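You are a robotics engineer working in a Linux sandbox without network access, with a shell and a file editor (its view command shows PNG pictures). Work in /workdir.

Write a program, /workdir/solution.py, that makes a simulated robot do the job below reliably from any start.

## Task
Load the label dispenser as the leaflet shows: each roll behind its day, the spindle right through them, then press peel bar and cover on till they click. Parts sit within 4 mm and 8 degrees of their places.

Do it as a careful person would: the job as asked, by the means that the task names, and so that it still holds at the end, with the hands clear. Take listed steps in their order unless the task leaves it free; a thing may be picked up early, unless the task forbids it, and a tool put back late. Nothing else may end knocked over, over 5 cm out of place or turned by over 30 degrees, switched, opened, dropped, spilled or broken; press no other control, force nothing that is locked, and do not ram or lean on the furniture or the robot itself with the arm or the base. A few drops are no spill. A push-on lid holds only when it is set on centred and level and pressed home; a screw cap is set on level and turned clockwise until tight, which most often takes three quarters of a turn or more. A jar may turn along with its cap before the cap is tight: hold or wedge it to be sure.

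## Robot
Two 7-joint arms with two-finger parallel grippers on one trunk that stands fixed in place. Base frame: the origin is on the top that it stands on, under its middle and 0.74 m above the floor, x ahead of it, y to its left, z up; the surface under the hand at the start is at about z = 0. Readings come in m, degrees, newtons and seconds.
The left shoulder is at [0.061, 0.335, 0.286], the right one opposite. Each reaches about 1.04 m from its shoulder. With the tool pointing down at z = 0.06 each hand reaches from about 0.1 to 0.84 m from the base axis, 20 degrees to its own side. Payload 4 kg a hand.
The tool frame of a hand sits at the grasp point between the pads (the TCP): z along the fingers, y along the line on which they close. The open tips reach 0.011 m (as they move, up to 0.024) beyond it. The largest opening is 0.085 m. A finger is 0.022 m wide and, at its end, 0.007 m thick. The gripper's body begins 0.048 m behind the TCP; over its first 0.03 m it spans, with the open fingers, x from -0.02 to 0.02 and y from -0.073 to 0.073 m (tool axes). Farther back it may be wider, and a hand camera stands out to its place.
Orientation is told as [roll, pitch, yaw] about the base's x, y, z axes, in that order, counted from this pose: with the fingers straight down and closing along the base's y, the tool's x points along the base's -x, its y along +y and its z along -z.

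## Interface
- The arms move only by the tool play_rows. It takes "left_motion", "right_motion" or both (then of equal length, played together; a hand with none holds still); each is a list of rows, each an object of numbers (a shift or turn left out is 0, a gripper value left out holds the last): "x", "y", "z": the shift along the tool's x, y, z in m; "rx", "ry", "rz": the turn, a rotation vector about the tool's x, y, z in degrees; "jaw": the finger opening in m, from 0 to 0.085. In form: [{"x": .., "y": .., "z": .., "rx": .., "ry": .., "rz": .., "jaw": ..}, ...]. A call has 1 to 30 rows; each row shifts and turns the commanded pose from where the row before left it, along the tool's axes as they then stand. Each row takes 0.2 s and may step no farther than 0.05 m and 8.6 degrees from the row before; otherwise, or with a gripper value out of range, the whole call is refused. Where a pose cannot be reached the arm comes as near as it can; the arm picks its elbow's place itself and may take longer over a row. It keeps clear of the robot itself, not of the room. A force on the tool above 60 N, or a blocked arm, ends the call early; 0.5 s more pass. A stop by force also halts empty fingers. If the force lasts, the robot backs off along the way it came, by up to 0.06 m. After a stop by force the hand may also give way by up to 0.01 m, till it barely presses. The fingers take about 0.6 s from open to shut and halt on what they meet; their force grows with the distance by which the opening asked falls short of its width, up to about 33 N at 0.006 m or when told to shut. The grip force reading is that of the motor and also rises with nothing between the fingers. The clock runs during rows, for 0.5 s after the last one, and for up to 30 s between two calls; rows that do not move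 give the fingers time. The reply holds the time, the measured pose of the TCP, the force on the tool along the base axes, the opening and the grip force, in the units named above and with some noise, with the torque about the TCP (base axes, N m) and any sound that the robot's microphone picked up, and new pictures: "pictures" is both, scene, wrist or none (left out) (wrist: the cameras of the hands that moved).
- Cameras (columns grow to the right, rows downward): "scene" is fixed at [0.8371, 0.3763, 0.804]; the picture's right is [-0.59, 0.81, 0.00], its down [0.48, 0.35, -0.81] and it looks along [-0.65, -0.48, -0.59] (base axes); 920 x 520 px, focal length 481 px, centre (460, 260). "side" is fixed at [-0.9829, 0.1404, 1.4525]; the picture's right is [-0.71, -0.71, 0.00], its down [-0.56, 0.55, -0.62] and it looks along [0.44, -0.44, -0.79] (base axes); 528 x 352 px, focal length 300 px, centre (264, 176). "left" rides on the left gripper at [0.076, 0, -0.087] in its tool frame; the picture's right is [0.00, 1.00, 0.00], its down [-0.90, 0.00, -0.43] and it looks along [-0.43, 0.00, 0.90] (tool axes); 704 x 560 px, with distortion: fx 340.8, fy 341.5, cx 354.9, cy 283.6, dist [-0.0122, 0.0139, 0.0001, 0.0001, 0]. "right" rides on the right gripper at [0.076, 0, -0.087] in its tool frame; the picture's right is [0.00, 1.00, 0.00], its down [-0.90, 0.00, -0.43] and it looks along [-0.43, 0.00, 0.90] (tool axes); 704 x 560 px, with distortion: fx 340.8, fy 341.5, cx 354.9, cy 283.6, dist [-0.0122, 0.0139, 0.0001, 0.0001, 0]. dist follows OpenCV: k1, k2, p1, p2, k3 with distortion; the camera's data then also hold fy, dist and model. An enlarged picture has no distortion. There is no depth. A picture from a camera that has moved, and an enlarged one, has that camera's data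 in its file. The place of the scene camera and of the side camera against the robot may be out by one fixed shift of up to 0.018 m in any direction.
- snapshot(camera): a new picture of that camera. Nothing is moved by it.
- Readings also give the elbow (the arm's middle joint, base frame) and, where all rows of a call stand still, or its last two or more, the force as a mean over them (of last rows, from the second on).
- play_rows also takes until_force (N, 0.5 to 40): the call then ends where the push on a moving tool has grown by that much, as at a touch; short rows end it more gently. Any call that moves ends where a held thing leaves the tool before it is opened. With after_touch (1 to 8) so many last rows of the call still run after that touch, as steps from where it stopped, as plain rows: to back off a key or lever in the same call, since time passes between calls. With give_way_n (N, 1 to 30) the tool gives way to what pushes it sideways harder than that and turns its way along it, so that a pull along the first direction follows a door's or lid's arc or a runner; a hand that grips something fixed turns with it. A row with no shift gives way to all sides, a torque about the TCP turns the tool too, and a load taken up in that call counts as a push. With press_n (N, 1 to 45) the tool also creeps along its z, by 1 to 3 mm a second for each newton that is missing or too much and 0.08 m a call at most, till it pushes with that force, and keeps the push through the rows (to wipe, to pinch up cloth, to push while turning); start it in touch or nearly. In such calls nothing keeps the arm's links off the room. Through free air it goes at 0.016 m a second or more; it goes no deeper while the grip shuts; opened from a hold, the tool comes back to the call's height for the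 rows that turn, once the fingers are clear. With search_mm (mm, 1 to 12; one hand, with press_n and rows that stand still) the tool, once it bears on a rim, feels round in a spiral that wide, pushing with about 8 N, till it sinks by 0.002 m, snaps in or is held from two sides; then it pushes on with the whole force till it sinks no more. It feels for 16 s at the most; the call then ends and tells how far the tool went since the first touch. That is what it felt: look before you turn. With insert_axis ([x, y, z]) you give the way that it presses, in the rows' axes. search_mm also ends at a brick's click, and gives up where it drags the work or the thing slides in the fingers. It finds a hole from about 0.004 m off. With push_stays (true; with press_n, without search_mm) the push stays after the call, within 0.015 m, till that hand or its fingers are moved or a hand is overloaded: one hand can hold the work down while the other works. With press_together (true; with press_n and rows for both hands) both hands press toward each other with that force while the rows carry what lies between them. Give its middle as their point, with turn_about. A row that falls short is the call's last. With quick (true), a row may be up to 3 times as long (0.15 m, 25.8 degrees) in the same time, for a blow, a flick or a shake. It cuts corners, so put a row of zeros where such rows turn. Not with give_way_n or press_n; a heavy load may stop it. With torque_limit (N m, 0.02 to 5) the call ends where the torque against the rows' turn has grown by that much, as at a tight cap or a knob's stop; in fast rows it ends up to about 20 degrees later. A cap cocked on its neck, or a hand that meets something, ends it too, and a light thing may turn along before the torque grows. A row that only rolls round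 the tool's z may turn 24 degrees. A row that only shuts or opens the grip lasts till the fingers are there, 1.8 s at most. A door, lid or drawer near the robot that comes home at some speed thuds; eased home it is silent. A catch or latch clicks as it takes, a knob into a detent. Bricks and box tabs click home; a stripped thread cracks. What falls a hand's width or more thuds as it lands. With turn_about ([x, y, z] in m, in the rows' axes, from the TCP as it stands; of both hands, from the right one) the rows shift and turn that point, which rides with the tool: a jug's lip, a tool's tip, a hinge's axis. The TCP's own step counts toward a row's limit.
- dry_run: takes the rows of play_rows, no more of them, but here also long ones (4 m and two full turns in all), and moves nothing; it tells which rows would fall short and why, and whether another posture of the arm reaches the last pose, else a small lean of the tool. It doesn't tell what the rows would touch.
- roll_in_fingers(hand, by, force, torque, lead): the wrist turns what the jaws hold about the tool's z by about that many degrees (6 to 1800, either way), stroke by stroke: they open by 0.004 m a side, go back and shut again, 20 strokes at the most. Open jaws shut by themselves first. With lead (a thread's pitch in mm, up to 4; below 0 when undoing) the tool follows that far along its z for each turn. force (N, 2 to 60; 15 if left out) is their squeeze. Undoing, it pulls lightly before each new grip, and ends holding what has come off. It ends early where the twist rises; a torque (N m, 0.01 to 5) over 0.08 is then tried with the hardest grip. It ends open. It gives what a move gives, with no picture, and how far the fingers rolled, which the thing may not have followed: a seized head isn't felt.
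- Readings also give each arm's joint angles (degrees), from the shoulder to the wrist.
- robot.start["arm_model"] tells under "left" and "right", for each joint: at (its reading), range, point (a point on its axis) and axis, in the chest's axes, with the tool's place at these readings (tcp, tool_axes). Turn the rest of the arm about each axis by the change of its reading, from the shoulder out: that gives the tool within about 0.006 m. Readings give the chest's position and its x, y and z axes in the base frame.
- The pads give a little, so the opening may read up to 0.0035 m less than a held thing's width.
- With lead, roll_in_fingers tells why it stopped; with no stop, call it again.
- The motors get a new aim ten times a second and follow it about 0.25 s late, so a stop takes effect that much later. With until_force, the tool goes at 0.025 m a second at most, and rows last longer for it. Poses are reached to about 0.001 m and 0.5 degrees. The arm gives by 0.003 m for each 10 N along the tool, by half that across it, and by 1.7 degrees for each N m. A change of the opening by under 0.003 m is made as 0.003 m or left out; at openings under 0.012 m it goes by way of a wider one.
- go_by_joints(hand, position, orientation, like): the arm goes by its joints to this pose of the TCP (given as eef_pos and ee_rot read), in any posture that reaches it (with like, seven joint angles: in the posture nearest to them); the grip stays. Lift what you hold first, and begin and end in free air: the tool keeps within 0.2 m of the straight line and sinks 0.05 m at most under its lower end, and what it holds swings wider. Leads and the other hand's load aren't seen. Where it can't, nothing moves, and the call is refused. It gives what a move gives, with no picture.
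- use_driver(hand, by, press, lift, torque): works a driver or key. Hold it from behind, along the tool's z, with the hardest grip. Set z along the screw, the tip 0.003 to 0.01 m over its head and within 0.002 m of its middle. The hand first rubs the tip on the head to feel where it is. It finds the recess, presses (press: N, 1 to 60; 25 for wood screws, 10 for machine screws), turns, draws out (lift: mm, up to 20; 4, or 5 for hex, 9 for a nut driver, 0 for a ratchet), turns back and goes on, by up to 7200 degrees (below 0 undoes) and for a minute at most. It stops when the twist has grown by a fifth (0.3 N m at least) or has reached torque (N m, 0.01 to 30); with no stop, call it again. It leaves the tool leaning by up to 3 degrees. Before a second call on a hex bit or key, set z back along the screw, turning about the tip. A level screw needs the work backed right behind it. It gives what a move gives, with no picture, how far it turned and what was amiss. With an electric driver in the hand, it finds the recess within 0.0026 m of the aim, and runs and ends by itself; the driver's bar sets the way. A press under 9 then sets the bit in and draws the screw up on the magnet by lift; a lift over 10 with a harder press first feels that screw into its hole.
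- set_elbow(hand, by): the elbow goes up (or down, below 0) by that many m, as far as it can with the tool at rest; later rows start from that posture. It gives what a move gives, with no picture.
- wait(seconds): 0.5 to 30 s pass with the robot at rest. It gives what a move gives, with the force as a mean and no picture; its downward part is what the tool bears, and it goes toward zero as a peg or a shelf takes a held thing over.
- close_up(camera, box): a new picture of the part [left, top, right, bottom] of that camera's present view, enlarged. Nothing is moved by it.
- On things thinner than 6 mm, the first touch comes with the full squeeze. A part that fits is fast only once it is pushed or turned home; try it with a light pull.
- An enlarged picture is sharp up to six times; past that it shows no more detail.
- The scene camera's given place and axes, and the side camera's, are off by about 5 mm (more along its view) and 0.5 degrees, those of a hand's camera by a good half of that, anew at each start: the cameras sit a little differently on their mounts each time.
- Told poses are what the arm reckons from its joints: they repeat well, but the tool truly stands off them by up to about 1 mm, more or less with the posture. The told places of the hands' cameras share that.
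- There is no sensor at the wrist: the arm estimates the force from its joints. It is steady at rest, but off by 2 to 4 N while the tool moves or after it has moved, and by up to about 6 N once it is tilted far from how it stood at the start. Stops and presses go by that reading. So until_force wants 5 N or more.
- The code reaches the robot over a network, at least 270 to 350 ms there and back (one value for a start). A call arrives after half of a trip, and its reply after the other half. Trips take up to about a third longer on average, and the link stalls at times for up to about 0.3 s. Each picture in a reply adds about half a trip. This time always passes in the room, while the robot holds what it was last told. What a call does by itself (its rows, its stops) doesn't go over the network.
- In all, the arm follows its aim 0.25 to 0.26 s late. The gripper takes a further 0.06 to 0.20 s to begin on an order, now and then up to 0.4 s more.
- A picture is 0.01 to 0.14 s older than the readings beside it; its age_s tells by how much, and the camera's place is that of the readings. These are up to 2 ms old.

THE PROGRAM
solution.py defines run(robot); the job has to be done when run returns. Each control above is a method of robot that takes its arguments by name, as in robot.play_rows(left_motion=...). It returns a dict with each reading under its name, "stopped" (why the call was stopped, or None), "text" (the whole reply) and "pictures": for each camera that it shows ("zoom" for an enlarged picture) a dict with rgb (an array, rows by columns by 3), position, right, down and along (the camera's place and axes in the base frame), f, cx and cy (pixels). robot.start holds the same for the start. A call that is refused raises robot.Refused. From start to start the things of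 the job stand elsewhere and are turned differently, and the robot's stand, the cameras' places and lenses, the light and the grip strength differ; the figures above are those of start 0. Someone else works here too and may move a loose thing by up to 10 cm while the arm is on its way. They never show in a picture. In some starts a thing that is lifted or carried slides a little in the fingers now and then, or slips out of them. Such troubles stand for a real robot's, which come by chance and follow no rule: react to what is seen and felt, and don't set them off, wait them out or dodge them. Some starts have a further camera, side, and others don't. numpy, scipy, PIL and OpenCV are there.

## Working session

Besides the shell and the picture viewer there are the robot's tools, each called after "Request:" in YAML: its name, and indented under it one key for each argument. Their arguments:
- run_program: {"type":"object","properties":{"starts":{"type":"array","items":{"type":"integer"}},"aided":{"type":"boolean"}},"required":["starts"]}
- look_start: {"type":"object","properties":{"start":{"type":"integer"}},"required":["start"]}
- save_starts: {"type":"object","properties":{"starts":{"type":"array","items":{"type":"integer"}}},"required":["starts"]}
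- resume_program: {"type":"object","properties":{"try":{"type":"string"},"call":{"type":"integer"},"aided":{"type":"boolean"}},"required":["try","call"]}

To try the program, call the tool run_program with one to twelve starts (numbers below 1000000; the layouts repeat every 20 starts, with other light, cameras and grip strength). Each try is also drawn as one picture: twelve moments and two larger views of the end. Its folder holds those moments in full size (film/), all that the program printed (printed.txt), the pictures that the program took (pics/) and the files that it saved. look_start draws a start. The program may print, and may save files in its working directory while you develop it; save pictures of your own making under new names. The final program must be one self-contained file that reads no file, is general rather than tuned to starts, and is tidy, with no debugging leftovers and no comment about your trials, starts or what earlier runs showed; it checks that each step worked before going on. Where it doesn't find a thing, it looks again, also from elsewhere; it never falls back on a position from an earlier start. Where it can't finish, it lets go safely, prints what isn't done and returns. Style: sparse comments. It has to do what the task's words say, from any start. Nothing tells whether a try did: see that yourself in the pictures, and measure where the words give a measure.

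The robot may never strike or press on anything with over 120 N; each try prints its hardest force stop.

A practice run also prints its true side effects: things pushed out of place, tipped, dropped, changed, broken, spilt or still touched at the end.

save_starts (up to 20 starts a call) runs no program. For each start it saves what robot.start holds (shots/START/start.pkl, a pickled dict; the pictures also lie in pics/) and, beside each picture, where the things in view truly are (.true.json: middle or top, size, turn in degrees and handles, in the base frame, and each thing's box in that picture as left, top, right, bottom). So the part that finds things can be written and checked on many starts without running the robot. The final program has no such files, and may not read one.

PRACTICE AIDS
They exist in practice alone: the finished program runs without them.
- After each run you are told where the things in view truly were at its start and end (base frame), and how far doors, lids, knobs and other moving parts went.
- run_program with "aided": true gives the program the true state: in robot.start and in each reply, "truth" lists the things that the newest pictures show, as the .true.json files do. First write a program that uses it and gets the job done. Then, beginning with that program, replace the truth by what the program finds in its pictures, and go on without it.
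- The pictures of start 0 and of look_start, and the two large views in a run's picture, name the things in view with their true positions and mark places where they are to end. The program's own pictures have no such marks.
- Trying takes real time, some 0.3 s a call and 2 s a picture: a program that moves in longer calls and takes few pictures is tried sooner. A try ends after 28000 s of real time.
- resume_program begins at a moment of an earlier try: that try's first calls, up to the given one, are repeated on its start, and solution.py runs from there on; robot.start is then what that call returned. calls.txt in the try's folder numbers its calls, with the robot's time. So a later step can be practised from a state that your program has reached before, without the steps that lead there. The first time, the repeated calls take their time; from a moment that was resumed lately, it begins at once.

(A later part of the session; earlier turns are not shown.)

```bash
cd /workdir && ls && wc -l src/*.py && cat src/a_base.py && cat mk.py
```

```text
around.py
c1.py
e1.py
e10.py
e11.py
e12.py
e2.py
e20.py
e21.py
e22.py
e23.py
e24.py
e25.py
e26.py
e3.py
e4.py
e5.py
e6.py
e7.py
e8.py
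e9.py
geo.py
lg.py
lib0.py
lq.py
m1.py
m2.py
m3.py
mk.py
offline.py
pics
qs.py
runs
shots
show.py
solution.py
src
start0
tmp
x.py
   77 src/a_base.py
  345 src/b2_models.py
  214 src/b_view.py
  210 src/c_hand.py
  523 src/d_job.py
   80 src/dev.py
   13 src/e_run.py
   29 src/t_gather.py
  107 src/t_mech.py
 1598 total
"""Load a day-label dispenser: seven rolls, the spindle, the peel bar and the cover."""
from itertools import combinations, product

import cv2
import numpy as np
from scipy.optimize import least_squares
from scipy.spatial.transform import Rotation

MM = 0.001
X, Y, Z = np.eye(3)
TOOL_DOWN = np.diag([-1.0, 1.0, -1.0, 1.0])


class Failed(Exception):
    """A step did not work."""


# ---------------------------------------------------------------- poses (4 x 4)

def unit(v):
    return v / (np.linalg.norm(v, axis=-1, keepdims=True) + 1e-12)


def wrap(degrees, period=360):
    return (degrees + period / 2) % period - period / 2


def pose_of(position=(0, 0, 0), axes=np.eye(3)):
    pose = np.eye(4)
    pose[:3, :3], pose[:3, 3] = axes, position
    return pose


def shift(x=0.0, y=0.0, z=0.0):
    return pose_of((x, y, z))


def turn(axis, degrees):
    return pose_of(axes=Rotation.from_rotvec(np.radians(degrees) * np.asarray(axis)).as_matrix())


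def flat(x, y, z, yaw):
    return shift(x, y, z) @ turn(Z, yaw)


def from_step(step):
    return pose_of(step[:3], Rotation.from_rotvec(step[3:]).as_matrix())


def to_step(pose):
    return np.r_[pose[:3, 3], Rotation.from_matrix(pose[:3, :3]).as_rotvec()]


def inv(pose):
    return pose_of(-pose[:3, :3].T @ pose[:3, 3], pose[:3, :3].T)


def apply(pose, points):
    return np.asarray(points) @ pose[:3, :3].T + pose[:3, 3]


def yaw_of(pose):
    return np.degrees(np.arctan2(pose[1, 0], pose[0, 0]))


def gap(a, b):
    """Distance and angle (degrees) between two poses."""
    step = to_step(inv(a) @ b)
    return np.linalg.norm(step[:3]), np.degrees(np.linalg.norm(step[3:]))


def at_height(pose, z):
    return shift(z=z - pose[2, 3]) @ pose


def box_corners(xs, ys, zs):
    return np.array(list(product(xs, ys, zs)), float)
import sys,pickle,base64
# mk.py [final] | [run view experiment.py]
src=''.join(open(f'src/{p}.py').read() for p in ('a_base','b_view','b2_models','c_hand','d_job','e_run'))
if len(sys.argv)>1 and sys.argv[1]=='final': pass
else:
    src+=open('src/dev.py').read()
    if len(sys.argv)>3:
        d=pickle.load(open(f'runs/{sys.argv[1]}/v{int(sys.argv[2]):03d}.pkl','rb'))
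        print('state at call',d['call'])
        src+='\nimport base64\nSTATE=_pk.loads(base64.b64decode(%r))\n'%base64.b64encode(pickle.dumps(d['state']))+open(sys.argv[3]).read()
compile(src,'s','exec')
open('solution.py','w').write(src)
```

```bash
cd /workdir && cat src/b_view.py
```

```text
# ---------------------------------------------------------------- pictures

# Hue, saturation, brightness and chroma ranges of each colour.
COLOURS = {
    "blue": ((195, 250), (0.33, 2), (0.10, 2), (-1, 2)),
    "yellow": ((42.5, 66), (0.47, 2), (0.22, 2), (-1, 2)),
    "red": ((-18, 13), (0.36, 2), (0.12, 2), (-1, 2)),
    "brown": ((12, 30.5), (0.22, 0.85), (0.08, 0.72), (-1, 0.40)),
    "green": ((85, 165), (0.25, 2), (0.10, 2), (-1, 2)),
    "orange": ((15, 34), (0.56, 2), (0.25, 2), (0.27, 2)),
    "black": ((-99, 999), (-1, 0.36), (-1, 0.38), (-1, 2)),
    "wood": ((29, 46), (0.16, 0.70), (0.20, 2), (-1, 2)),
}
SOFTNESS = (4.0, 0.12, 0.10, 0.08)


def likeness(rgb, colour):
    """How much each pixel is of that colour, from 0 to 1."""
    rgb = np.ascontiguousarray(rgb, np.float32)
    hue, _, value = np.moveaxis(cv2.cvtColor(rgb.reshape(1, -1, 3), cv2.COLOR_RGB2HSV).reshape(rgb.shape), -1, 0)
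    chroma = value - rgb.min(-1)
    result = 1.0
    features = ((hue + 40) % 360 - 40, chroma / (value + 0.02), value, chroma)
    for feature, (low, high), soft in zip(features, COLOURS[colour], SOFTNESS):
        result = result * np.clip(np.minimum(feature - low, high - feature) / soft + 0.5, 0, 1)
    return result.astype(np.float32)


def white_balance(rgb):
    """Gains that make the commonest pale colour neutral."""
    pixels = rgb[::4, ::4].reshape(-1, 3).astype(float)
    pixels = pixels[(pixels.min(1) > 40) & (pixels.max(1) < 235)]
    gain = np.ones(3)
    for paleness in (0.6, 0.85, 0.9):
        balanced = pixels * gain
        pale = pixels[balanced.min(1) > paleness * balanced.max(1)]
        if len(pale) > 100:
            gain = 1 / np.median(pale / pale.mean(1, keepdims=True), 0)
    return gain.astype(np.float32)


def camera_pose(picture):
    axes = np.stack([picture["right"], picture["down"], picture["along"]], 1)
    return pose_of(picture["position"], Rotation.from_matrix(axes).as_matrix())


def project(lens, camera, points):
    local = apply(inv(camera), points)
    x, y = (local[..., i] / np.maximum(local[..., 2], 1e-3) for i in (0, 1))
    if lens.get("dist") is not None:
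        k1, k2, p1, p2, k3 = lens["dist"]
        r = np.minimum(x * x + y * y, 4.0)
        x, y = x * k + 2 * p1 * x * y + p2 * (r + 2 * x * x), y * k + p1 * (r + 2 * y * y) + 2 * p2 * x * y
    return np.stack([lens["f"] * x + lens["cx"], lens.get("fy", lens["f"]) * y + lens["cy"]], -1)


def sample(image, pixels):
    grid = np.clip(pixels - 0.5, -9, 9999).astype(np.float32)
    return cv2.remap(image, grid[..., 0], grid[..., 1], cv2.INTER_LINEAR)


def tip_reach(opening):
    """How far the finger tips stand beyond the grasp point."""
    return 0.011 + 0.0133 * (1 - min(opening / 0.085, 1.0) ** 2.3)


def gripper_blocks(opening):
    """Convex pieces that enclose the gripper, in the tool's frame."""
    w, tip = opening / 2, tip_reach(opening)
    pad = box_corners((-0.011, 0.011), (w, w + 0.007), (tip, tip - 0.038))
    back = np.r_[box_corners((-0.008, 0.008), (w + 0.006, w + 0.014), (tip - 0.002,)),
                 box_corners((-0.014, 0.014), (w + 0.002, w + 0.024), (tip - 0.04,))]
    links = np.r_[box_corners((-0.016, 0.016), (w + 0.002, w + 0.034), (tip - 0.036,)),
                  box_corners((-0.02, 0.02), (0.008, 0.075), (-0.07,))]
    palm = box_corners((-0.02, 0.02), (0, 0.03), (-0.054, -0.08))
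    return [block * (1, side, 1) for block in (pad, back, links, palm) for side in (-1, 1)]


def hand_points(opening):
    """Points all over the gripper, its camera and the wrist."""
    blocks = [*gripper_blocks(opening), box_corners((0.05, 0.1), (-0.025, 0.025), (-0.075, -0.115)),
              prism(circle(0.047, 8), (-0.1, -0.33))[:, ::-1]]
    return np.concatenate([np.linspace(a, b, 5) for block in blocks for a, b in combinations(block, 2)])


class View:
    """A picture of a hand's camera."""

    def __init__(self, hand, picture):
        self.hand, self.lens = hand, picture
        self.image = picture["rgb"].astype(np.float32) * (hand.gain / 255)
        self.told = camera_pose(picture)
        self.tool = self.told @ inv(hand.bracket)
        self.clear = np.ones(self.image.shape[:2], np.float32)
        self.maps = {}
        self.hide(self.tool, hand.opening)

    @property
    def camera(self):
        return self.told @ self.hand.mount

    @property
    def eye(self):
        return self.camera[:3, 3]

    def project(self, points):
        return project(self.lens, self.camera, points)

    def hull(self, points):
        return cv2.convexHull(np.clip(self.project(points), -5000, 5000).astype(np.int32))

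    def hide(self, tool, opening):
        for block in gripper_blocks(opening):
            cv2.fillConvexPoly(self.clear, self.hull(apply(tool, block)), 0)

    def scale(self, point):
        """Pixels to the metre at that point."""
        return self.lens["f"] / max(apply(inv(self.camera), point)[2], 0.02)

    def at_level(self, pixel, z):
        """The point at height z that is seen at this pixel."""
        target = np.array(pixel, float)
        for _ in range(3):
            ray = self.camera[:3, :3] @ [*((target - (self.lens["cx"], self.lens["cy"])) / self.lens["f"]), 1]
            point = self.eye + ray * (z - self.eye[2]) / min(ray[2], -0.05)
            target += pixel - self.project(point)
        return point

    def map(self, colour):
        if colour not in self.maps:
            self.maps[colour] = likeness(cv2.GaussianBlur(self.image, (0, 0), 0.8), colour) * self.clear
        return self.maps[colour]

    def values(self, image, points):
        return sample(image, self.project(np.reshape(points, (-1, 1, 3))))[:, 0]

    def sees(self, points):
        return self.values(self.clear, points) > 0.99

    def blobs(self, colour, z, least, join=0.0):
        """Pixel lists of the patches of a colour whose area at height z is at least the given one."""
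        scale = self.scale(self.at_level(np.array(self.clear.shape[::-1]) / 2, z))
        mask = (self.map(colour) > 0.5).astype(np.uint8)
        size = int(join * scale) | 1
        mask = cv2.morphologyEx(mask, cv2.MORPH_CLOSE, np.ones((size, size), np.uint8))
        count, labels, stats, _ = cv2.connectedComponentsWithStats(mask)
        large = [i for i in np.argsort(-stats[:, 4]) if i and stats[i, 4] > least * scale ** 2]
        return [np.argwhere(labels == i)[:, ::-1] + 0.5 for i in large[:14]]

    def cross_sections(self, points, tangents, outward, offsets, along):
        centre = self.project(points)
        tangent = unit(self.project(points + 1e-4 * tangents) - centre)
        normal = tangent[:, ::-1] * (1, -1)
        normal *= np.where(((self.project(points + 1e-4 * outward) - centre) * normal).sum(1) < 0, -1, 1)[:, None]
        grid = centre[:, None] + normal[:, None] * np.atleast_2d(offsets)[..., None]
        profile = np.mean([sample(self.image, grid + k * tangent[:, None]) for k in along], 0)
        return centre, normal, profile, sample(self.clear, grid)

    def find_edges(self, points, tangents, outward, colour, reach):
        """Where a colour ends near each point: pixel, normal, and whether it was found and could be seen."""
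        if colour == "steel":
            return self.find_rod(points, tangents, outward, reach)
        scale = self.scale(points.mean(0))
        pitch = max(0.5, scale * 0.00015)
        count = int(max(reach * scale, 1.5) / pitch) + 5
        offsets = np.arange(-count, count + 1) * pitch
        centre, normal, profile, clear = self.cross_sections(points, tangents, outward, offsets,
                                                             pitch * np.array([-4, -2, 0, 2, 4]))
        like = likeness(profile, colour)
        slope = np.linalg.norm(profile[:, 6:-2] - profile[:, 2:-6], axis=2)
        inside, outside = np.maximum(like[:, :-8], like[:, 1:-7]), np.minimum(like[:, 8:], like[:, 7:-1])
        brighter = profile[:, 7:-1].min(2) - profile[:, 1:-7].min(2)
        score = np.sqrt(slope) * inside * np.maximum(1 - outside, np.clip(brighter * 6 - 0.3, 0, 1))
        rows, best = np.arange(len(points)), score.argmax(1)
        found = score[rows, best] > 0.12
        for _ in range(3):
            near = np.clip(best[:, None] + (-1, 0, 1), 0, slope.shape[1] - 1)
            best = near[rows, slope[rows[:, None], near].argmax(1)]
        found &= (best > 0) & (best < slope.shape[1] - 1)
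        best = np.clip(best, 1, slope.shape[1] - 2)
        a, b, c = (slope[rows, best + k] for k in (-1, 0, 1))
        offset = offsets[best + 4] + pitch * np.clip(0.5 * (a - c) / np.minimum(a - 2 * b + c, -1e-6), -1, 1)
        visible = clear[:, count - 4:count + 5].min(1) > 0.99
        found &= visible & (clear[rows, best + 7] > 0.99) & (clear[rows, best + 1] > 0.99)
        return centre + normal * offset[:, None], normal, found, visible

    def find_rod(self, points, tangents, outward, reach):
        """As find_edges, for the middle line of the steel rod: a streaky band with a bright line along it."""
        pitch, half = ROD_RADIUS / 20, 32
        count = int(max(reach, 2 * MM) / pitch) + half
        normals = unit(np.cross(tangents, points - self.eye))
        offsets = np.arange(-count, count + 1) * pitch
        grid = points[:, None] + normals[:, None] * offsets[:, None]
        profile = np.mean([sample(self.image, self.project(grid + k * MM * tangents[:, None]))
                           for k in range(-6, 7, 2)], 0)
        visible = sample(self.clear, self.project(grid[:, count - 26:count + 27])).min(1) > 0.99
        window = np.lib.stride_tricks.sliding_window_view(profile, 2 * half + 1, axis=1)
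        pale = window.min(2)
        shine = pale[..., 22:-22].max(2) - np.maximum(pale[..., 12:22].min(2), pale[..., -22:-12].min(2))
        steps = np.minimum(np.linalg.norm(window[..., 4:] - window[..., :-4], axis=2), 0.06)
        band = steps[..., 8:-8].mean(2) - (steps[..., :7].mean(2) + steps[..., -7:].mean(2)) / 3
        score = band * np.clip(shine / 0.06, 0, 1) * visible[:, None]
        rows, places = np.arange(len(points)), np.arange(score.shape[1])
        ends = np.array(list(product(places[::2], repeat=2)))
        lines = np.rint(np.linspace(*ends.T, len(points)).T).astype(int)
        line = lines[score[rows, lines].sum(1).argmax()]
        score *= abs(places - line[:, None]) <= 5
        weight = np.maximum(score - 0.85 * score.max(1, keepdims=True), 0) + 1e-9
        offset = weight @ offsets[half:-half] / weight.sum(1)
        normal = unit(self.project(points + 1e-4 * normals) - self.project(points))
        return self.project(points + normals * offset[:, None]), normal, score.max(1) > 0.012, visible
```

```bash
cd /workdir && cat src/b2_models.py
```

```text
# ---------------------------------------------------------------- the things

# The dispenser's frame: on the top of its base plate, x from Monday to Sunday, y away from the day strip.
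DAYS = (("Monday", "blue"), ("Tuesday", "yellow"), ("Wednesday", "red"), ("Thursday", "brown"),
        ("Friday", "green"), ("Saturday", "orange"), ("Sunday", "black"))
PLATE_TOP = 0.008
BAY_PITCH = 0.03
AXIS_Y, AXIS_Z = 0.0263, 0.0273
STRIP_Y = -0.0522
WALL_X = 0.117
ROLL_RADIUS, ROLL_HALF, LABEL_HALF = 0.026, 0.012, 0.0107
ROD_RADIUS = 0.005


def bay_x(day):
    return (day - 3) * BAY_PITCH


def rectangle_edges(x, y, half_x, half_y):
    sides = []
    for s in (-1, 1):
        sides += [((x + s * half_x, y + t * half_y, 0), Y, s * X) for t in np.linspace(-0.6, 0.6, 4)]
        sides += [((x + t * half_x, y + s * half_y, 0), X, s * Y) for t in np.linspace(-0.7, 0.7, 5)]
    return [np.array(column) for column in zip(*sides)]


def prism(profile, xs):
    return np.array([(x, y, z) for x in xs for y, z in profile])


def circle(radius, count=24):
    angles = np.arange(count) * 2 * np.pi / count
    return radius * np.stack([np.cos(angles), np.sin(angles)], 1)


def box_distance(corners, points):
    return np.maximum(corners.min(0) - points, points - corners.max(0)).max(1).min()


def outline(corners, eye, spacing):
    """Points, tangents and outward directions along the silhouette of a convex body."""
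    middle = corners.mean(0)
    sight = unit(middle - eye)
    across = unit(np.cross(sight, (0.31, 0.52, 0.13)))
    rays = (corners - eye) @ np.stack([across, np.cross(sight, across), sight], 1)
    ring = corners[cv2.convexHull((1000 * rays[:, :2] / np.maximum(rays[:, 2:], 1e-3)).astype(np.float32),
                                  returnPoints=False)[:, 0]]
    points, tangents = [], []
    for a, b in zip(ring, np.roll(ring, -1, 0)):
        length = np.linalg.norm(np.cross(b - a, unit(a - eye)))
        count = int(length / spacing) if length > 0.03 else int(length / (1.5 * MM) + 0.3)
        points += [a + (b - a) * (k + 0.5) / count for k in range(count)]
        tangents += [unit(b - a)] * count
    points, tangents = np.array(points), np.array(tangents)
    outward = unit(np.cross(tangents, points - eye))
    return points, tangents, outward * np.sign(((points - middle) * outward).sum(1))[:, None]


class Dispenser:
    name = "dispenser"
    corners = box_corners((-0.12, 0.12), (-0.064, 0.063), (-PLATE_TOP, 0.04))
    grip = shift(0, 0.0275, 0.024) @ TOOL_DOWN
    width = 0.06
    blocks = [box_corners((-0.117, 0.117), (-0.063, 0.063), (-PLATE_TOP, 0)),
              box_corners((-0.117, 0.117), (-0.002, 0.056), (0, 0.013)),
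              *(box_corners((s * 0.106, s * WALL_X), (0, 0.053), (0, 0.055)) for s in (-1, 1))]

    def __init__(self):
        self.pose = None
        self.empty = True

    def distance(self, points):
        return min(box_distance(block, points) for block in self.blocks)

    def edges(self, eye):
        groups = [(*rectangle_edges(bay_x(i), STRIP_Y, 0.01375, 0.0087), colour) for i, (_, colour) in enumerate(DAYS)]
        if self.empty:
            groups += [(*rectangle_edges(bay_x(i), AXIS_Y, 0.01105, 0.00755), DAYS[i][1]) for i in range(6)]
        return groups


class Part:
    """A loose part. It lies along its x axis and is gripped across it, the finger tips `depth` past that axis."""
    colour = "red"
    pose = None
    done = False
    leans = (0,)
    pitches = (0, 10, -10)
    flips = (0, 180)
    reversible = True
    margin, along = 0.016, 0.0
    in_dispenser = False

    def distance(self, points):
        return box_distance(self.corners, points)

    def postures(self, bearing):
        return [flat(0, 0, self.height, bearing + yaw) for yaw in self.doubt]

    def edges(self, eye):
        return [(*outline(self.solid, eye, 0.005), self.colour)]


class Roll(Part):
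    corners = solid = prism(circle(ROLL_RADIUS), (-ROLL_HALF, ROLL_HALF))
    area, width, depth = 200e-6, 0.052, 0.008
    leans = range(-32, 33, 4)
    pitches = (0, 10, -10, 20, -20)
    slack = (6, 6, 6, 0, 4, 8)

    def __init__(self, day):
        self.name, self.colour = f"{DAYS[day][0]} roll", DAYS[day][1]
        self.seat = shift(bay_x(day), AXIS_Y, AXIS_Z)

    def distance(self, points):
        return np.maximum(abs(points[:, 0]) - ROLL_HALF, np.hypot(*points[:, 1:].T) - ROLL_RADIUS).min()

    def postures(self, bearing):
        return [flat(0, 0, 0.034, yaw) for yaw in range(0, 180, 15)] + [shift(z=0.016) @ turn(Y, 90)]

    def edges(self, eye):
        radial = prism(circle(1, 60), (0,))
        around = np.cross(X, radial)
        facing = (unit(eye - ROLL_RADIUS * radial) * radial).sum(1)
        parts = []
        for s in (-1, 1):
            front = facing > (0.6 if self.in_dispenser else 0.35)
            parts.append((ROLL_RADIUS * radial[front] + s * LABEL_HALF * X, around[front], s * X + 0 * around[front]))
            if s * unit(eye - s * ROLL_HALF * X)[0] > 0.2 and not self.in_dispenser:
                parts.append((ROLL_RADIUS * radial + s * ROLL_HALF * X, around, radial))
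        distance = np.hypot(*eye[1:])
        if distance > 2 * ROLL_RADIUS:
            for s in (-1, 1):
                angle = np.arctan2(eye[2], eye[1]) + s * np.arccos(ROLL_RADIUS / distance)
                normal = np.tile((0, np.cos(angle), np.sin(angle)), (7, 1))
                parts.append((ROLL_RADIUS * normal + np.linspace(-0.008, 0.008, 7)[:, None] * X, X + 0 * normal, normal))
        return [(*(np.concatenate(column) for column in zip(*parts)), self.colour)]


class PeelBar(Part):
    name, area, height, doubt = "peel bar", 900e-6, 0.023, (-1, 0, 1)
    width, depth, margin, along = 0.012, 0.003, 0.012, 0.03
    corners = solid = np.r_[box_corners((-0.112, 0.112), (-0.006, 0.006), (-0.0045, 0.0045)),
                            box_corners((-0.112, 0.112), (-0.0032, 0.0032), (-0.007, 0.007))]
    seat = shift(0, -0.0295, 0.015)
    slack = (6, 6, 6, 0, 1, 8)


class Cover(Part):
    """Its frame is in the middle of the handle."""
    name, area, height, doubt = "cover", 350e-6, 0.0365, (-30, -15, 0, 15, 30)
    width, depth = 0.0155, 0.004
    solid = np.concatenate([box_corners((-x, x), (-y, y), (-0.0065, z)) for x, y, z in
                            ((0.0246, 0.0062, 0.005), (0.0231, 0.0077, 0.005), (0.0231, 0.0062, 0.0065))])
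    corners = box_corners((-0.1205, 0.1205), (-0.0315, 0.0315), (-0.0275, -0.0065))
    seat = shift(0, AXIS_Y, 0.0675)
    slack = (6, 6, 6, 0, 1, 8)

    def distance(self, points):
        return min(box_distance(self.corners, points), box_distance(self.solid, points))


class Spindle(Part):
    """Its frame is in the middle of the knob, x toward the tip."""
    name, area, height, doubt = "spindle", 250e-6, 0.021, range(0, 180, 30)
    width, depth, margin, along = 0.0197, 0.007, 0.007, -0.004
    leans = range(-24, 25, 4)
    flips = (180,)
    reversible = False
    tip = 0.243
    solid = prism(circle(0.01, 16), (-0.011, 0.011))
    corners = box_corners((-0.011, tip), (-0.01, 0.01), (-0.01, 0.01))
    seat = flat(WALL_X + 0.011, AXIS_Y, AXIS_Z, 180)
    slack = (6, 6, 6, 0, 1, 8)

    def edges(self, eye):
        points, tangents, outward = outline(self.solid, eye, 0.005)
        free = (points[:, 0] < 0) | (abs(points @ unit(np.cross(X, eye))) > ROD_RADIUS + MM) | (eye[0] < 0)
        line = np.arange(0.03, self.tip - 0.012, 0.008)[:, None] * X
        knob, rod = (points[free], tangents[free], outward[free], self.colour), (line, X + 0 * line, Y + 0 * line, "steel")
        return [knob] if self.in_dispenser else [knob, rod]


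# ---------------------------------------------------------------- fitting the things to pictures

def match_edges(thing, pose, view, reach):
    """The thing's edge points that were found, their pixels and normals, and how many should show."""
    rows, shown = [], 0
    for points, tangents, outward, colour in thing.edges(apply(inv(pose), view.eye)):
        pixels, normals, found, visible = view.find_edges(
            apply(pose, points), tangents @ pose[:3, :3].T, outward @ pose[:3, :3].T, colour, reach)
        rows.append((points[found], pixels[found], normals[found]))
        shown += visible.sum()
    return (*(np.concatenate(column) for column in zip(*rows)), shown)


def edge_errors(match, lens, camera, pose):
    points, pixels, normals, _ = match
    return ((project(lens, camera, apply(pose, points)) - pixels) * normals).sum(1)


def soften(errors):
    return np.sign(errors) * np.sqrt(np.log1p(errors ** 2))


def fit(thing, pose, views, slack, reaches=(3, 2, 1)):
    """Refine a pose; slack is its doubt along and about its own axes (mm, degrees).

    Returns the pose and the share of the thing's edges in view that are where it says.
    """
    slack = np.array(slack) * [MM, MM, MM, *[np.pi / 180] * 3]
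    start, x = pose, np.zeros(6)
    grain = [max(0.5, view.scale(pose[:3, 3]) * 0.2 * MM) for view in views]
    cameras = [view.camera for view in views]
    for reach in reaches:
        matches = [match_edges(thing, pose, view, reach * MM) for view in views]
        if sum(len(match[0]) for match in matches) < 10:
            return pose, 0.0

        def errors(x, widen):
            moved = start @ from_step(x * slack)
            return np.concatenate([edge_errors(match, view.lens, camera, moved) / (size * widen)
                                   for match, view, camera, size in zip(matches, views, cameras, grain)])

        x = least_squares(lambda x: np.r_[soften(errors(x, reach)), x], x, method="lm", max_nfev=70, xtol=1e-4, ftol=1e-4).x
        pose = start @ from_step(x * slack)
    return pose, (abs(errors(x, 1)) < 2).sum() / max(sum(match[3] for match in matches), 30)


def calibrate(hand, dispenser, pose, views):
    """Find how the camera sits on the hand from several views of the dispenser; gives the dispenser's pose."""
    matches = []
    for view in views:
        guesses = [guess for guess in (pose, find_dispenser(dispenser, view)[0]) if guess is not None]
        seen, quality = max((fit(dispenser, guess, [view], (10, 10, 5, 0.5, 0.5, 2), (5, 3, 2, 1)) for guess in guesses),
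                            key=lambda found: found[1])
        if quality > 0.45 and gap(seen, pose)[0] < 0.03:
            matches.append((view, match_edges(dispenser, seen, view, 1 * MM)))
    if len(matches) < 3:
        return None
    pose = at_height(pose, PLATE_TOP)
    mount_slack = np.array([0.004] * 3 + [0.004] * 3)
    pose_slack = np.array([0.01, 0.01, 0.0005, 0, 0, 0.03])
    view_slack = np.array([0.0003] * 3 + [0.005, 0.005, 0.001])

    def errors(x):
        mount, moved = from_step(x[:6] * mount_slack), pose @ from_step(x[6:12] * pose_slack)
        terms = [edge_errors(match, view.lens, view.told @ mount, moved @ from_step(own * view_slack)) / 0.6
                 for (view, match), own in zip(matches, x[12:].reshape(-1, 6))]
        return np.r_[np.concatenate(terms), x]

    x = least_squares(errors, np.zeros(12 + 6 * len(matches))).x
    x = least_squares(errors, x, loss="soft_l1").x
    hand.mount = from_step(x[:6] * mount_slack)
    return pose @ from_step(x[6:12] * pose_slack)


def find_dispenser(dispenser, view):
    """Search a picture for the day strip."""
    spots = [(i, view.at_level(blob.mean(0), PLATE_TOP)) for i in (0, 1, 2, 4, 5)
             for blob in view.blobs(DAYS[i][1], PLATE_TOP, 50e-6, 0.004)]
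    cell = box_corners((-0.012, -0.006, 0, 0.006, 0.012), (-0.007, 0.007), (0,))
    guesses = []
    for (i, a), (j, b) in combinations(spots, 2):
        if i < j and abs(np.linalg.norm(b - a) - (j - i) * BAY_PITCH) < 0.007:
            yaw = np.degrees(np.arctan2(*(b - a)[1::-1]))
            for y in (STRIP_Y, AXIS_Y):
                pose = flat(*(a + b) / 2, yaw) @ shift(-bay_x((i + j) / 2), -y)
                score = sum(view.values(view.map(colour), apply(pose, cell + (bay_x(k), STRIP_Y, 0))).mean()
                            for k, (_, colour) in enumerate(DAYS))
                score += sum(view.values(view.map("black"), apply(pose, cell + (bay_x(k), -0.028, 0))).mean()
                             for k in range(7)) / 4
                guesses.append((score, pose))
    fits = [fit(dispenser, pose, [view], (5, 5, 3, 0, 0, 3), (4, 3, 2, 1)) for pose in best_distinct(guesses, 1.2, 4)]
    fits = [(pose, quality) for pose, quality in fits if view.sees(apply(pose, cell * (8, 1, 1) + STRIP_Y * Y)).mean() > 0.5]
    return max(fits, key=lambda found: found[1], default=(None, 0.0))


def best_distinct(guesses, least, count):
    """The poses of the best (score, pose) pairs, without near twins."""
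    poses = []
    for score, pose in sorted(guesses, key=lambda guess: -guess[0]):
        if score > least and all(max(np.divide(gap(pose, other), (0.005, 4))) > 1 for other in poses):
            poses.append(pose)
    return poses[:count]


def silhouette_match(view, thing, posture, pixel, span):
    """Slide the thing's silhouette over the picture near a pixel; gives the score and the pose."""
    pose = pose_of(view.at_level(pixel, posture[2, 3]), posture[:3, :3])
    scale = view.scale(pose[:3, 3])
    shrink = min(1.0, 1 / (scale * MM))
    shape = view.hull(apply(pose, thing.solid))[:, 0]
    low, high = shape.min(0) - int(0.006 * scale), shape.max(0) + int(0.006 * scale)
    if (high - low).max() > 2500:
        return 0.0, pose
    body = np.zeros((shrink * (high - low))[::-1].astype(int) + 1, np.float32)
    cv2.fillConvexPoly(body, np.round(shrink * (shape - low)).astype(np.int32), 1)
    ring = cv2.dilate(body, np.ones((9, 9))) - body
    margin = int(span * scale * shrink) + 1
    grid = np.mgrid[-margin:body.shape[0] + margin, -margin:body.shape[1] + margin].T.swapaxes(0, 1)[..., ::-1]
    crop = sample(view.map(thing.colour), low + grid / shrink)
    scores = cv2.matchTemplate(crop, body / body.sum() - ring / max(ring.sum(), 1), cv2.TM_CCORR)
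    _, score, _, corner = cv2.minMaxLoc(scores)
    return score, pose_of(view.at_level(pixel + (np.array(corner) - margin) / shrink, posture[2, 3]), posture[:3, :3])


def rod_direction(view, pose):
    """Turn a knob's pose toward the rod that sticks out of it."""
    band = box_corners(np.linspace(0.025, 0.2, 36), np.linspace(-0.009, 0.009, 19), (0,))
    scores = []
    for yaw in np.arange(0, 360, 0.75):
        pixels = view.project(apply(flat(*pose[:3, 3], yaw), band)).reshape(36, 19, 2)
        clear = sample(view.clear, pixels).min(1) > 0.99
        steps = np.diff(sample(view.image, pixels)[clear], axis=1)
        scores.append(np.linalg.norm(np.median(steps, 0), axis=1).sum() if clear.sum() > 8 else 0)
    return flat(*pose[:3, 3], 0.75 * np.argmax(scores))


def spot_part(thing, view):
    """Poses at which a picture may show the part, the likeliest first."""
    guesses = []
    for blob in view.blobs(thing.colour, 0.035, thing.area, 0.004):
        middle = view.at_level(blob.mean(0), 0.035)
        spread, axes = np.linalg.eigh(np.cov(blob.T) + 1e-6 * np.eye(2))
        length = np.sqrt(12 * spread[1]) / view.scale(middle)
        size = np.linalg.norm(np.ptp(thing.solid, axis=0))
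        if 0.3 * size < length < 2.6 * size and on_worktop(middle):
            ahead = view.at_level(blob.mean(0) + 5 * axes[:, 1], 0.035) - middle
            bearing = np.degrees(np.arctan2(ahead[1], ahead[0]))
            span = 0.012 + abs(length - size) / 2
            found = [silhouette_match(view, thing, posture, blob.mean(0), span) for posture in thing.postures(bearing)]
            guesses += sorted(found, key=lambda guess: -guess[0])[:4 if isinstance(thing, Roll) else 1]
    fits = []
    for pose in best_distinct(guesses, 0.2, 8):
        if isinstance(thing, Spindle):
            pose = rod_direction(view, pose)
        fits.append(fit(thing, pose, [view], thing.slack, (4, 3, 2, 1.5)))
    return sorted(fits, key=lambda found: -found[1])


def on_worktop(point):
    return 0.08 < point[0] < 0.55 and abs(point[1]) < 0.8
```

```bash
cd /workdir && cat src/c_hand.py
```

```text
# ---------------------------------------------------------------- the arms

WRIST = 0.3095                  # from the wrist's centre to the grasp point
UPPER_ARM, FOREARM = 0.4208, 0.3143


def yaw_and_lean(tool):
    """A tool's orientation as a turn about the vertical followed by a lean."""
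    lean = np.cross(-Z, tool[:3, 2])
    lean = unit(lean) * np.arctan2(np.linalg.norm(lean), -tool[2, 2])
    return yaw_of(from_step(np.r_[0, 0, 0, -lean]) @ tool @ TOOL_DOWN), lean


def safe_height(tool):
    """Above this the hand is clear of the parts and of the leaflet, which leans back at the rear of the worktop."""
    return float(np.clip(1.4 * (tool[0, 3] - 0.35), 0.1, 0.3))


def tool_pose(position, yaw, lean=(0, 0, 0)):
    return from_step(np.r_[position, lean]) @ turn(Z, yaw) @ TOOL_DOWN


class Hand:
    def __init__(self, robot, name):
        self.robot, self.name = robot, name
        self.side = 1 if name == "left" else -1
        self.reply = robot.start
        self.aim = self.pose
        self.home = tool_pose((0.45, self.side * 0.45, 0.28), self.side * 90)
        self.held = None
        model = robot.start["arm_model"][name]["point"]
        self.shoulder = np.r_[model[0][:2], model[1][2]] + robot.start["chest position"]
        picture = robot.start["pictures"].get(name) or robot.snapshot(camera=name)["pictures"][name]
        self.lens = picture
        self.bracket = inv(self.pose) @ camera_pose(picture)
        self.mount = np.eye(4)
        self.gain = white_balance(picture["rgb"])

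    def read(self, key):
        return self.reply[f"{self.name}_{key}"]

    @property
    def pose(self):
        axes = Rotation.from_euler("xyz", self.read("ee_rot"), degrees=True).as_matrix()
        return pose_of(self.read("eef_pos"), axes) @ TOOL_DOWN

    @property
    def opening(self):
        return self.read("gripper_width")

    @property
    def force(self):
        return np.array(self.read("contact_force"))

    def wrist(self, tool):
        return apply(tool, -WRIST * Z) - self.shoulder

    def bearing(self, tool):
        x, y, _ = self.wrist(tool)
        return np.degrees(np.arctan2(y, x))

    def twist(self, tool):
        """The last joint's angle at this pose, with the elbow up."""
        return wrap(180 + self.side * (self.bearing(tool) - yaw_and_lean(tool)[0]))

    def ease(self, tool):
        """Degrees that the arm has to spare: before the upper arm stands upright or the elbow is folded shut."""
        wrist = self.wrist(tool)
        span = np.linalg.norm(wrist)
        shoulder, elbow = np.degrees(np.arccos(np.clip(
            [(UPPER_ARM ** 2 + span ** 2 - FOREARM ** 2) / (2 * UPPER_ARM * span),
             (span ** 2 - UPPER_ARM ** 2 - FOREARM ** 2) / (2 * UPPER_ARM * FOREARM)], -1, 1)))
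        return min(np.degrees(np.arccos(wrist[2] / span)) - shoulder - 9, 142 - elbow)

    def reaches(self, tool):
        return self.ease(tool) > 0 and np.linalg.norm(self.wrist(tool)) < 0.715 and abs(self.twist(tool)) < 155

    def eased(self, tool, pivot=None, least=0.0):
        """The pose, leant away from the shoulder about a point as far as the arm needs."""
        pivot = tool[:3, 3] if pivot is None else pivot
        axis = unit(np.cross(Z, pivot - self.shoulder))
        for lean in np.arange(0, 40, 0.5):
            pose = shift(*pivot) @ turn(axis, lean) @ shift(*-pivot) @ tool
            if self.ease(pose) >= least:
                break
        return pose

    def play(self, poses, jaw=None, **options):
        """Run through the poses; False if a guarded move met something."""
        for first in range(0, len(poses), 30):
            rows = []
            for pose in poses[first:first + 30]:
                step = to_step(inv(self.aim) @ pose) * [1, 1, 1, *[180 / np.pi] * 3]
                rows.append(dict(zip(("x", "y", "z", "rx", "ry", "rz"), step.tolist())))
                self.aim = pose
            if jaw is not None and first == 0:
                rows[0]["jaw"] = float(jaw)
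            self.reply = self.robot.play_rows(**{f"{self.name}_motion": rows}, **options)
            stopped = self.reply["stopped"] or ""
            distance, angle = gap(self.aim, self.pose)
            short = "out of reach" in self.reply["text"] or (not options and (distance > 0.012 or angle > 5))
            if stopped or short or "press_n" in options:
                self.aim = self.pose
            if "left the tool" in stopped:
                raise Failed("it slipped out of the fingers")
            if short or (stopped and not options):
                raise Failed(f"the {self.name} arm did not get there")
            if stopped:
                return False
        return True

    def line(self, goal, step=0.02, jaw=None, **options):
        distance, angle = gap(self.aim, goal)
        count = int(max(distance / step, angle / 5)) + 1
        start, spin = self.aim, to_step(inv(self.aim) @ goal)[3:]
        poses = [pose_of(start[:3, 3] + s * (goal - start)[:3, 3],
                         start[:3, :3] @ Rotation.from_rotvec(s * spin).as_matrix())
                 for s in np.arange(1, count + 1) / count]
        return self.play(poses, jaw, **options)

    def feel(self, goal, force=7, step=0.005):
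        """Go toward the goal until something is met twice running; gives the distance left."""
        for _ in range(2):
            if self.line(goal, step, until_force=force) or gap(self.aim, goal)[0] < 0.004:
                break
        return gap(self.aim, goal)[0]

    def rise(self, height, step=0.015):
        if self.aim[2, 3] < height - 0.002:
            goal = at_height(self.aim, height)
            self.line(self.eased(goal) if height > 0.125 else goal, step)

    def route(self, goal, pace):
        """Eased poses to the goal, turning the way the wrist allows."""
        start = self.aim
        (yaw0, lean0), (yaw1, lean1) = yaw_and_lean(start), yaw_and_lean(goal)
        joint = self.read("joint angles")[6]
        twist = joint + wrap(self.twist(start) - joint)
        sweep = self.bearing(goal) - self.bearing(start) - self.side * (self.twist(goal) - twist)
        sweep += wrap(yaw1 - yaw0 - sweep)
        angle = np.hypot(sweep, np.degrees(np.linalg.norm(lean1 - lean0)))
        count = int(max(gap(start, goal)[0] / 0.028, angle / 6.2) / pace) + 3
        least = min(0.0, self.ease(start), self.ease(goal)) - 0.1
        while True:
            speed = np.minimum(1, np.minimum(np.arange(count) + 0.5, count - 0.5 - np.arange(count)) / 2.5)
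            poses = [self.eased(tool_pose(start[:3, 3] + s * (goal - start)[:3, 3], yaw0 + s * sweep,
                                          lean0 + s * (lean1 - lean0)), least=least)
                     for s in np.cumsum(speed) / speed.sum()]
            steps = np.array([gap(a, b) for a, b in zip([start] + poses, poses)])
            if (steps.max(0) < (0.045, 8.4)).all() or count > 150:
                return poses
            count += 2

    def travel(self, goal, jaw=None, pace=1.0):
        self.play(self.route(goal, pace), jaw)

    def set_jaw(self, opening):
        self.play([self.aim], jaw=opening)
        return self.opening

    def park(self):
        if gap(self.aim, self.home)[0] > 0.02:
            self.rise(0.14, 0.03)
            self.travel(self.home, jaw=0.085)

    def elbow_up(self, goal):
        """Go by the joints to a pose in free air, in the posture that the other moves count on."""
        like = [-self.side * self.bearing(goal), 20, 0, 110, 0, 50, self.twist(goal)]
        angles = Rotation.from_matrix((goal @ TOOL_DOWN)[:3, :3]).as_euler("xyz", degrees=True)
        try:
            self.reply = self.robot.go_by_joints(hand=self.name, position=goal[:3, 3].tolist(),
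                                                 orientation=angles.tolist(), like=[float(a) for a in like])
            self.aim = self.pose
        except self.robot.Refused:
            self.travel(goal)

    def view_pose(self, target, distance, slant, yaw, swing):
        """The tool's pose whose camera looks at the target, slant degrees off the vertical and swung about it."""
        camera = self.bracket @ self.mount
        pitch = np.degrees(np.arctan2(-camera[0, 2], camera[2, 2]))
        tool = swing @ turn(Z, self.side * yaw) @ turn(Y, pitch - slant) @ TOOL_DOWN
        while True:
            pose = self.eased(shift(*(target - apply(tool @ camera, distance * Z))) @ tool, target, 2.0)
            if pose[2, 3] >= safe_height(pose):
                return pose
            distance += 0.02

    def look(self, points=None):
        """A picture, enlarged to the given points if there are any."""
        size = np.array(self.lens["rgb"].shape[1::-1])
        if points is not None:
            seen = project(self.lens, self.aim @ self.bracket @ self.mount, points)
            low, high = np.clip(seen.min(0) - 14, 0, size), np.clip(seen.max(0) + 14, 0, size)
            extent = size * max(((high - low) / size).max(), 0.25)
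            if extent[0] < 0.85 * size[0]:
                low = np.clip((low + high - extent) / 2, 0, size - extent)
                reply = self.robot.close_up(camera=self.name, box=[int(v) for v in (*low, *(low + extent))])
                return View(self, reply["pictures"]["zoom"])
        return View(self, self.robot.snapshot(camera=self.name)["pictures"][self.name])

    def look_at(self, target, distance, slant, points=None, yaw=90, swing=np.eye(4)):
        pose = self.view_pose(np.asarray(target), distance, slant, yaw, swing)
        self.rise(min(0.12, pose[2, 3]))
        self.travel(pose, jaw=None if self.held else 0.085)
        joints = self.read("joint angles")
        if joints[1] < 2 or abs(joints[2]) > 45:
            self.elbow_up(pose)
        return self.look(points)
```

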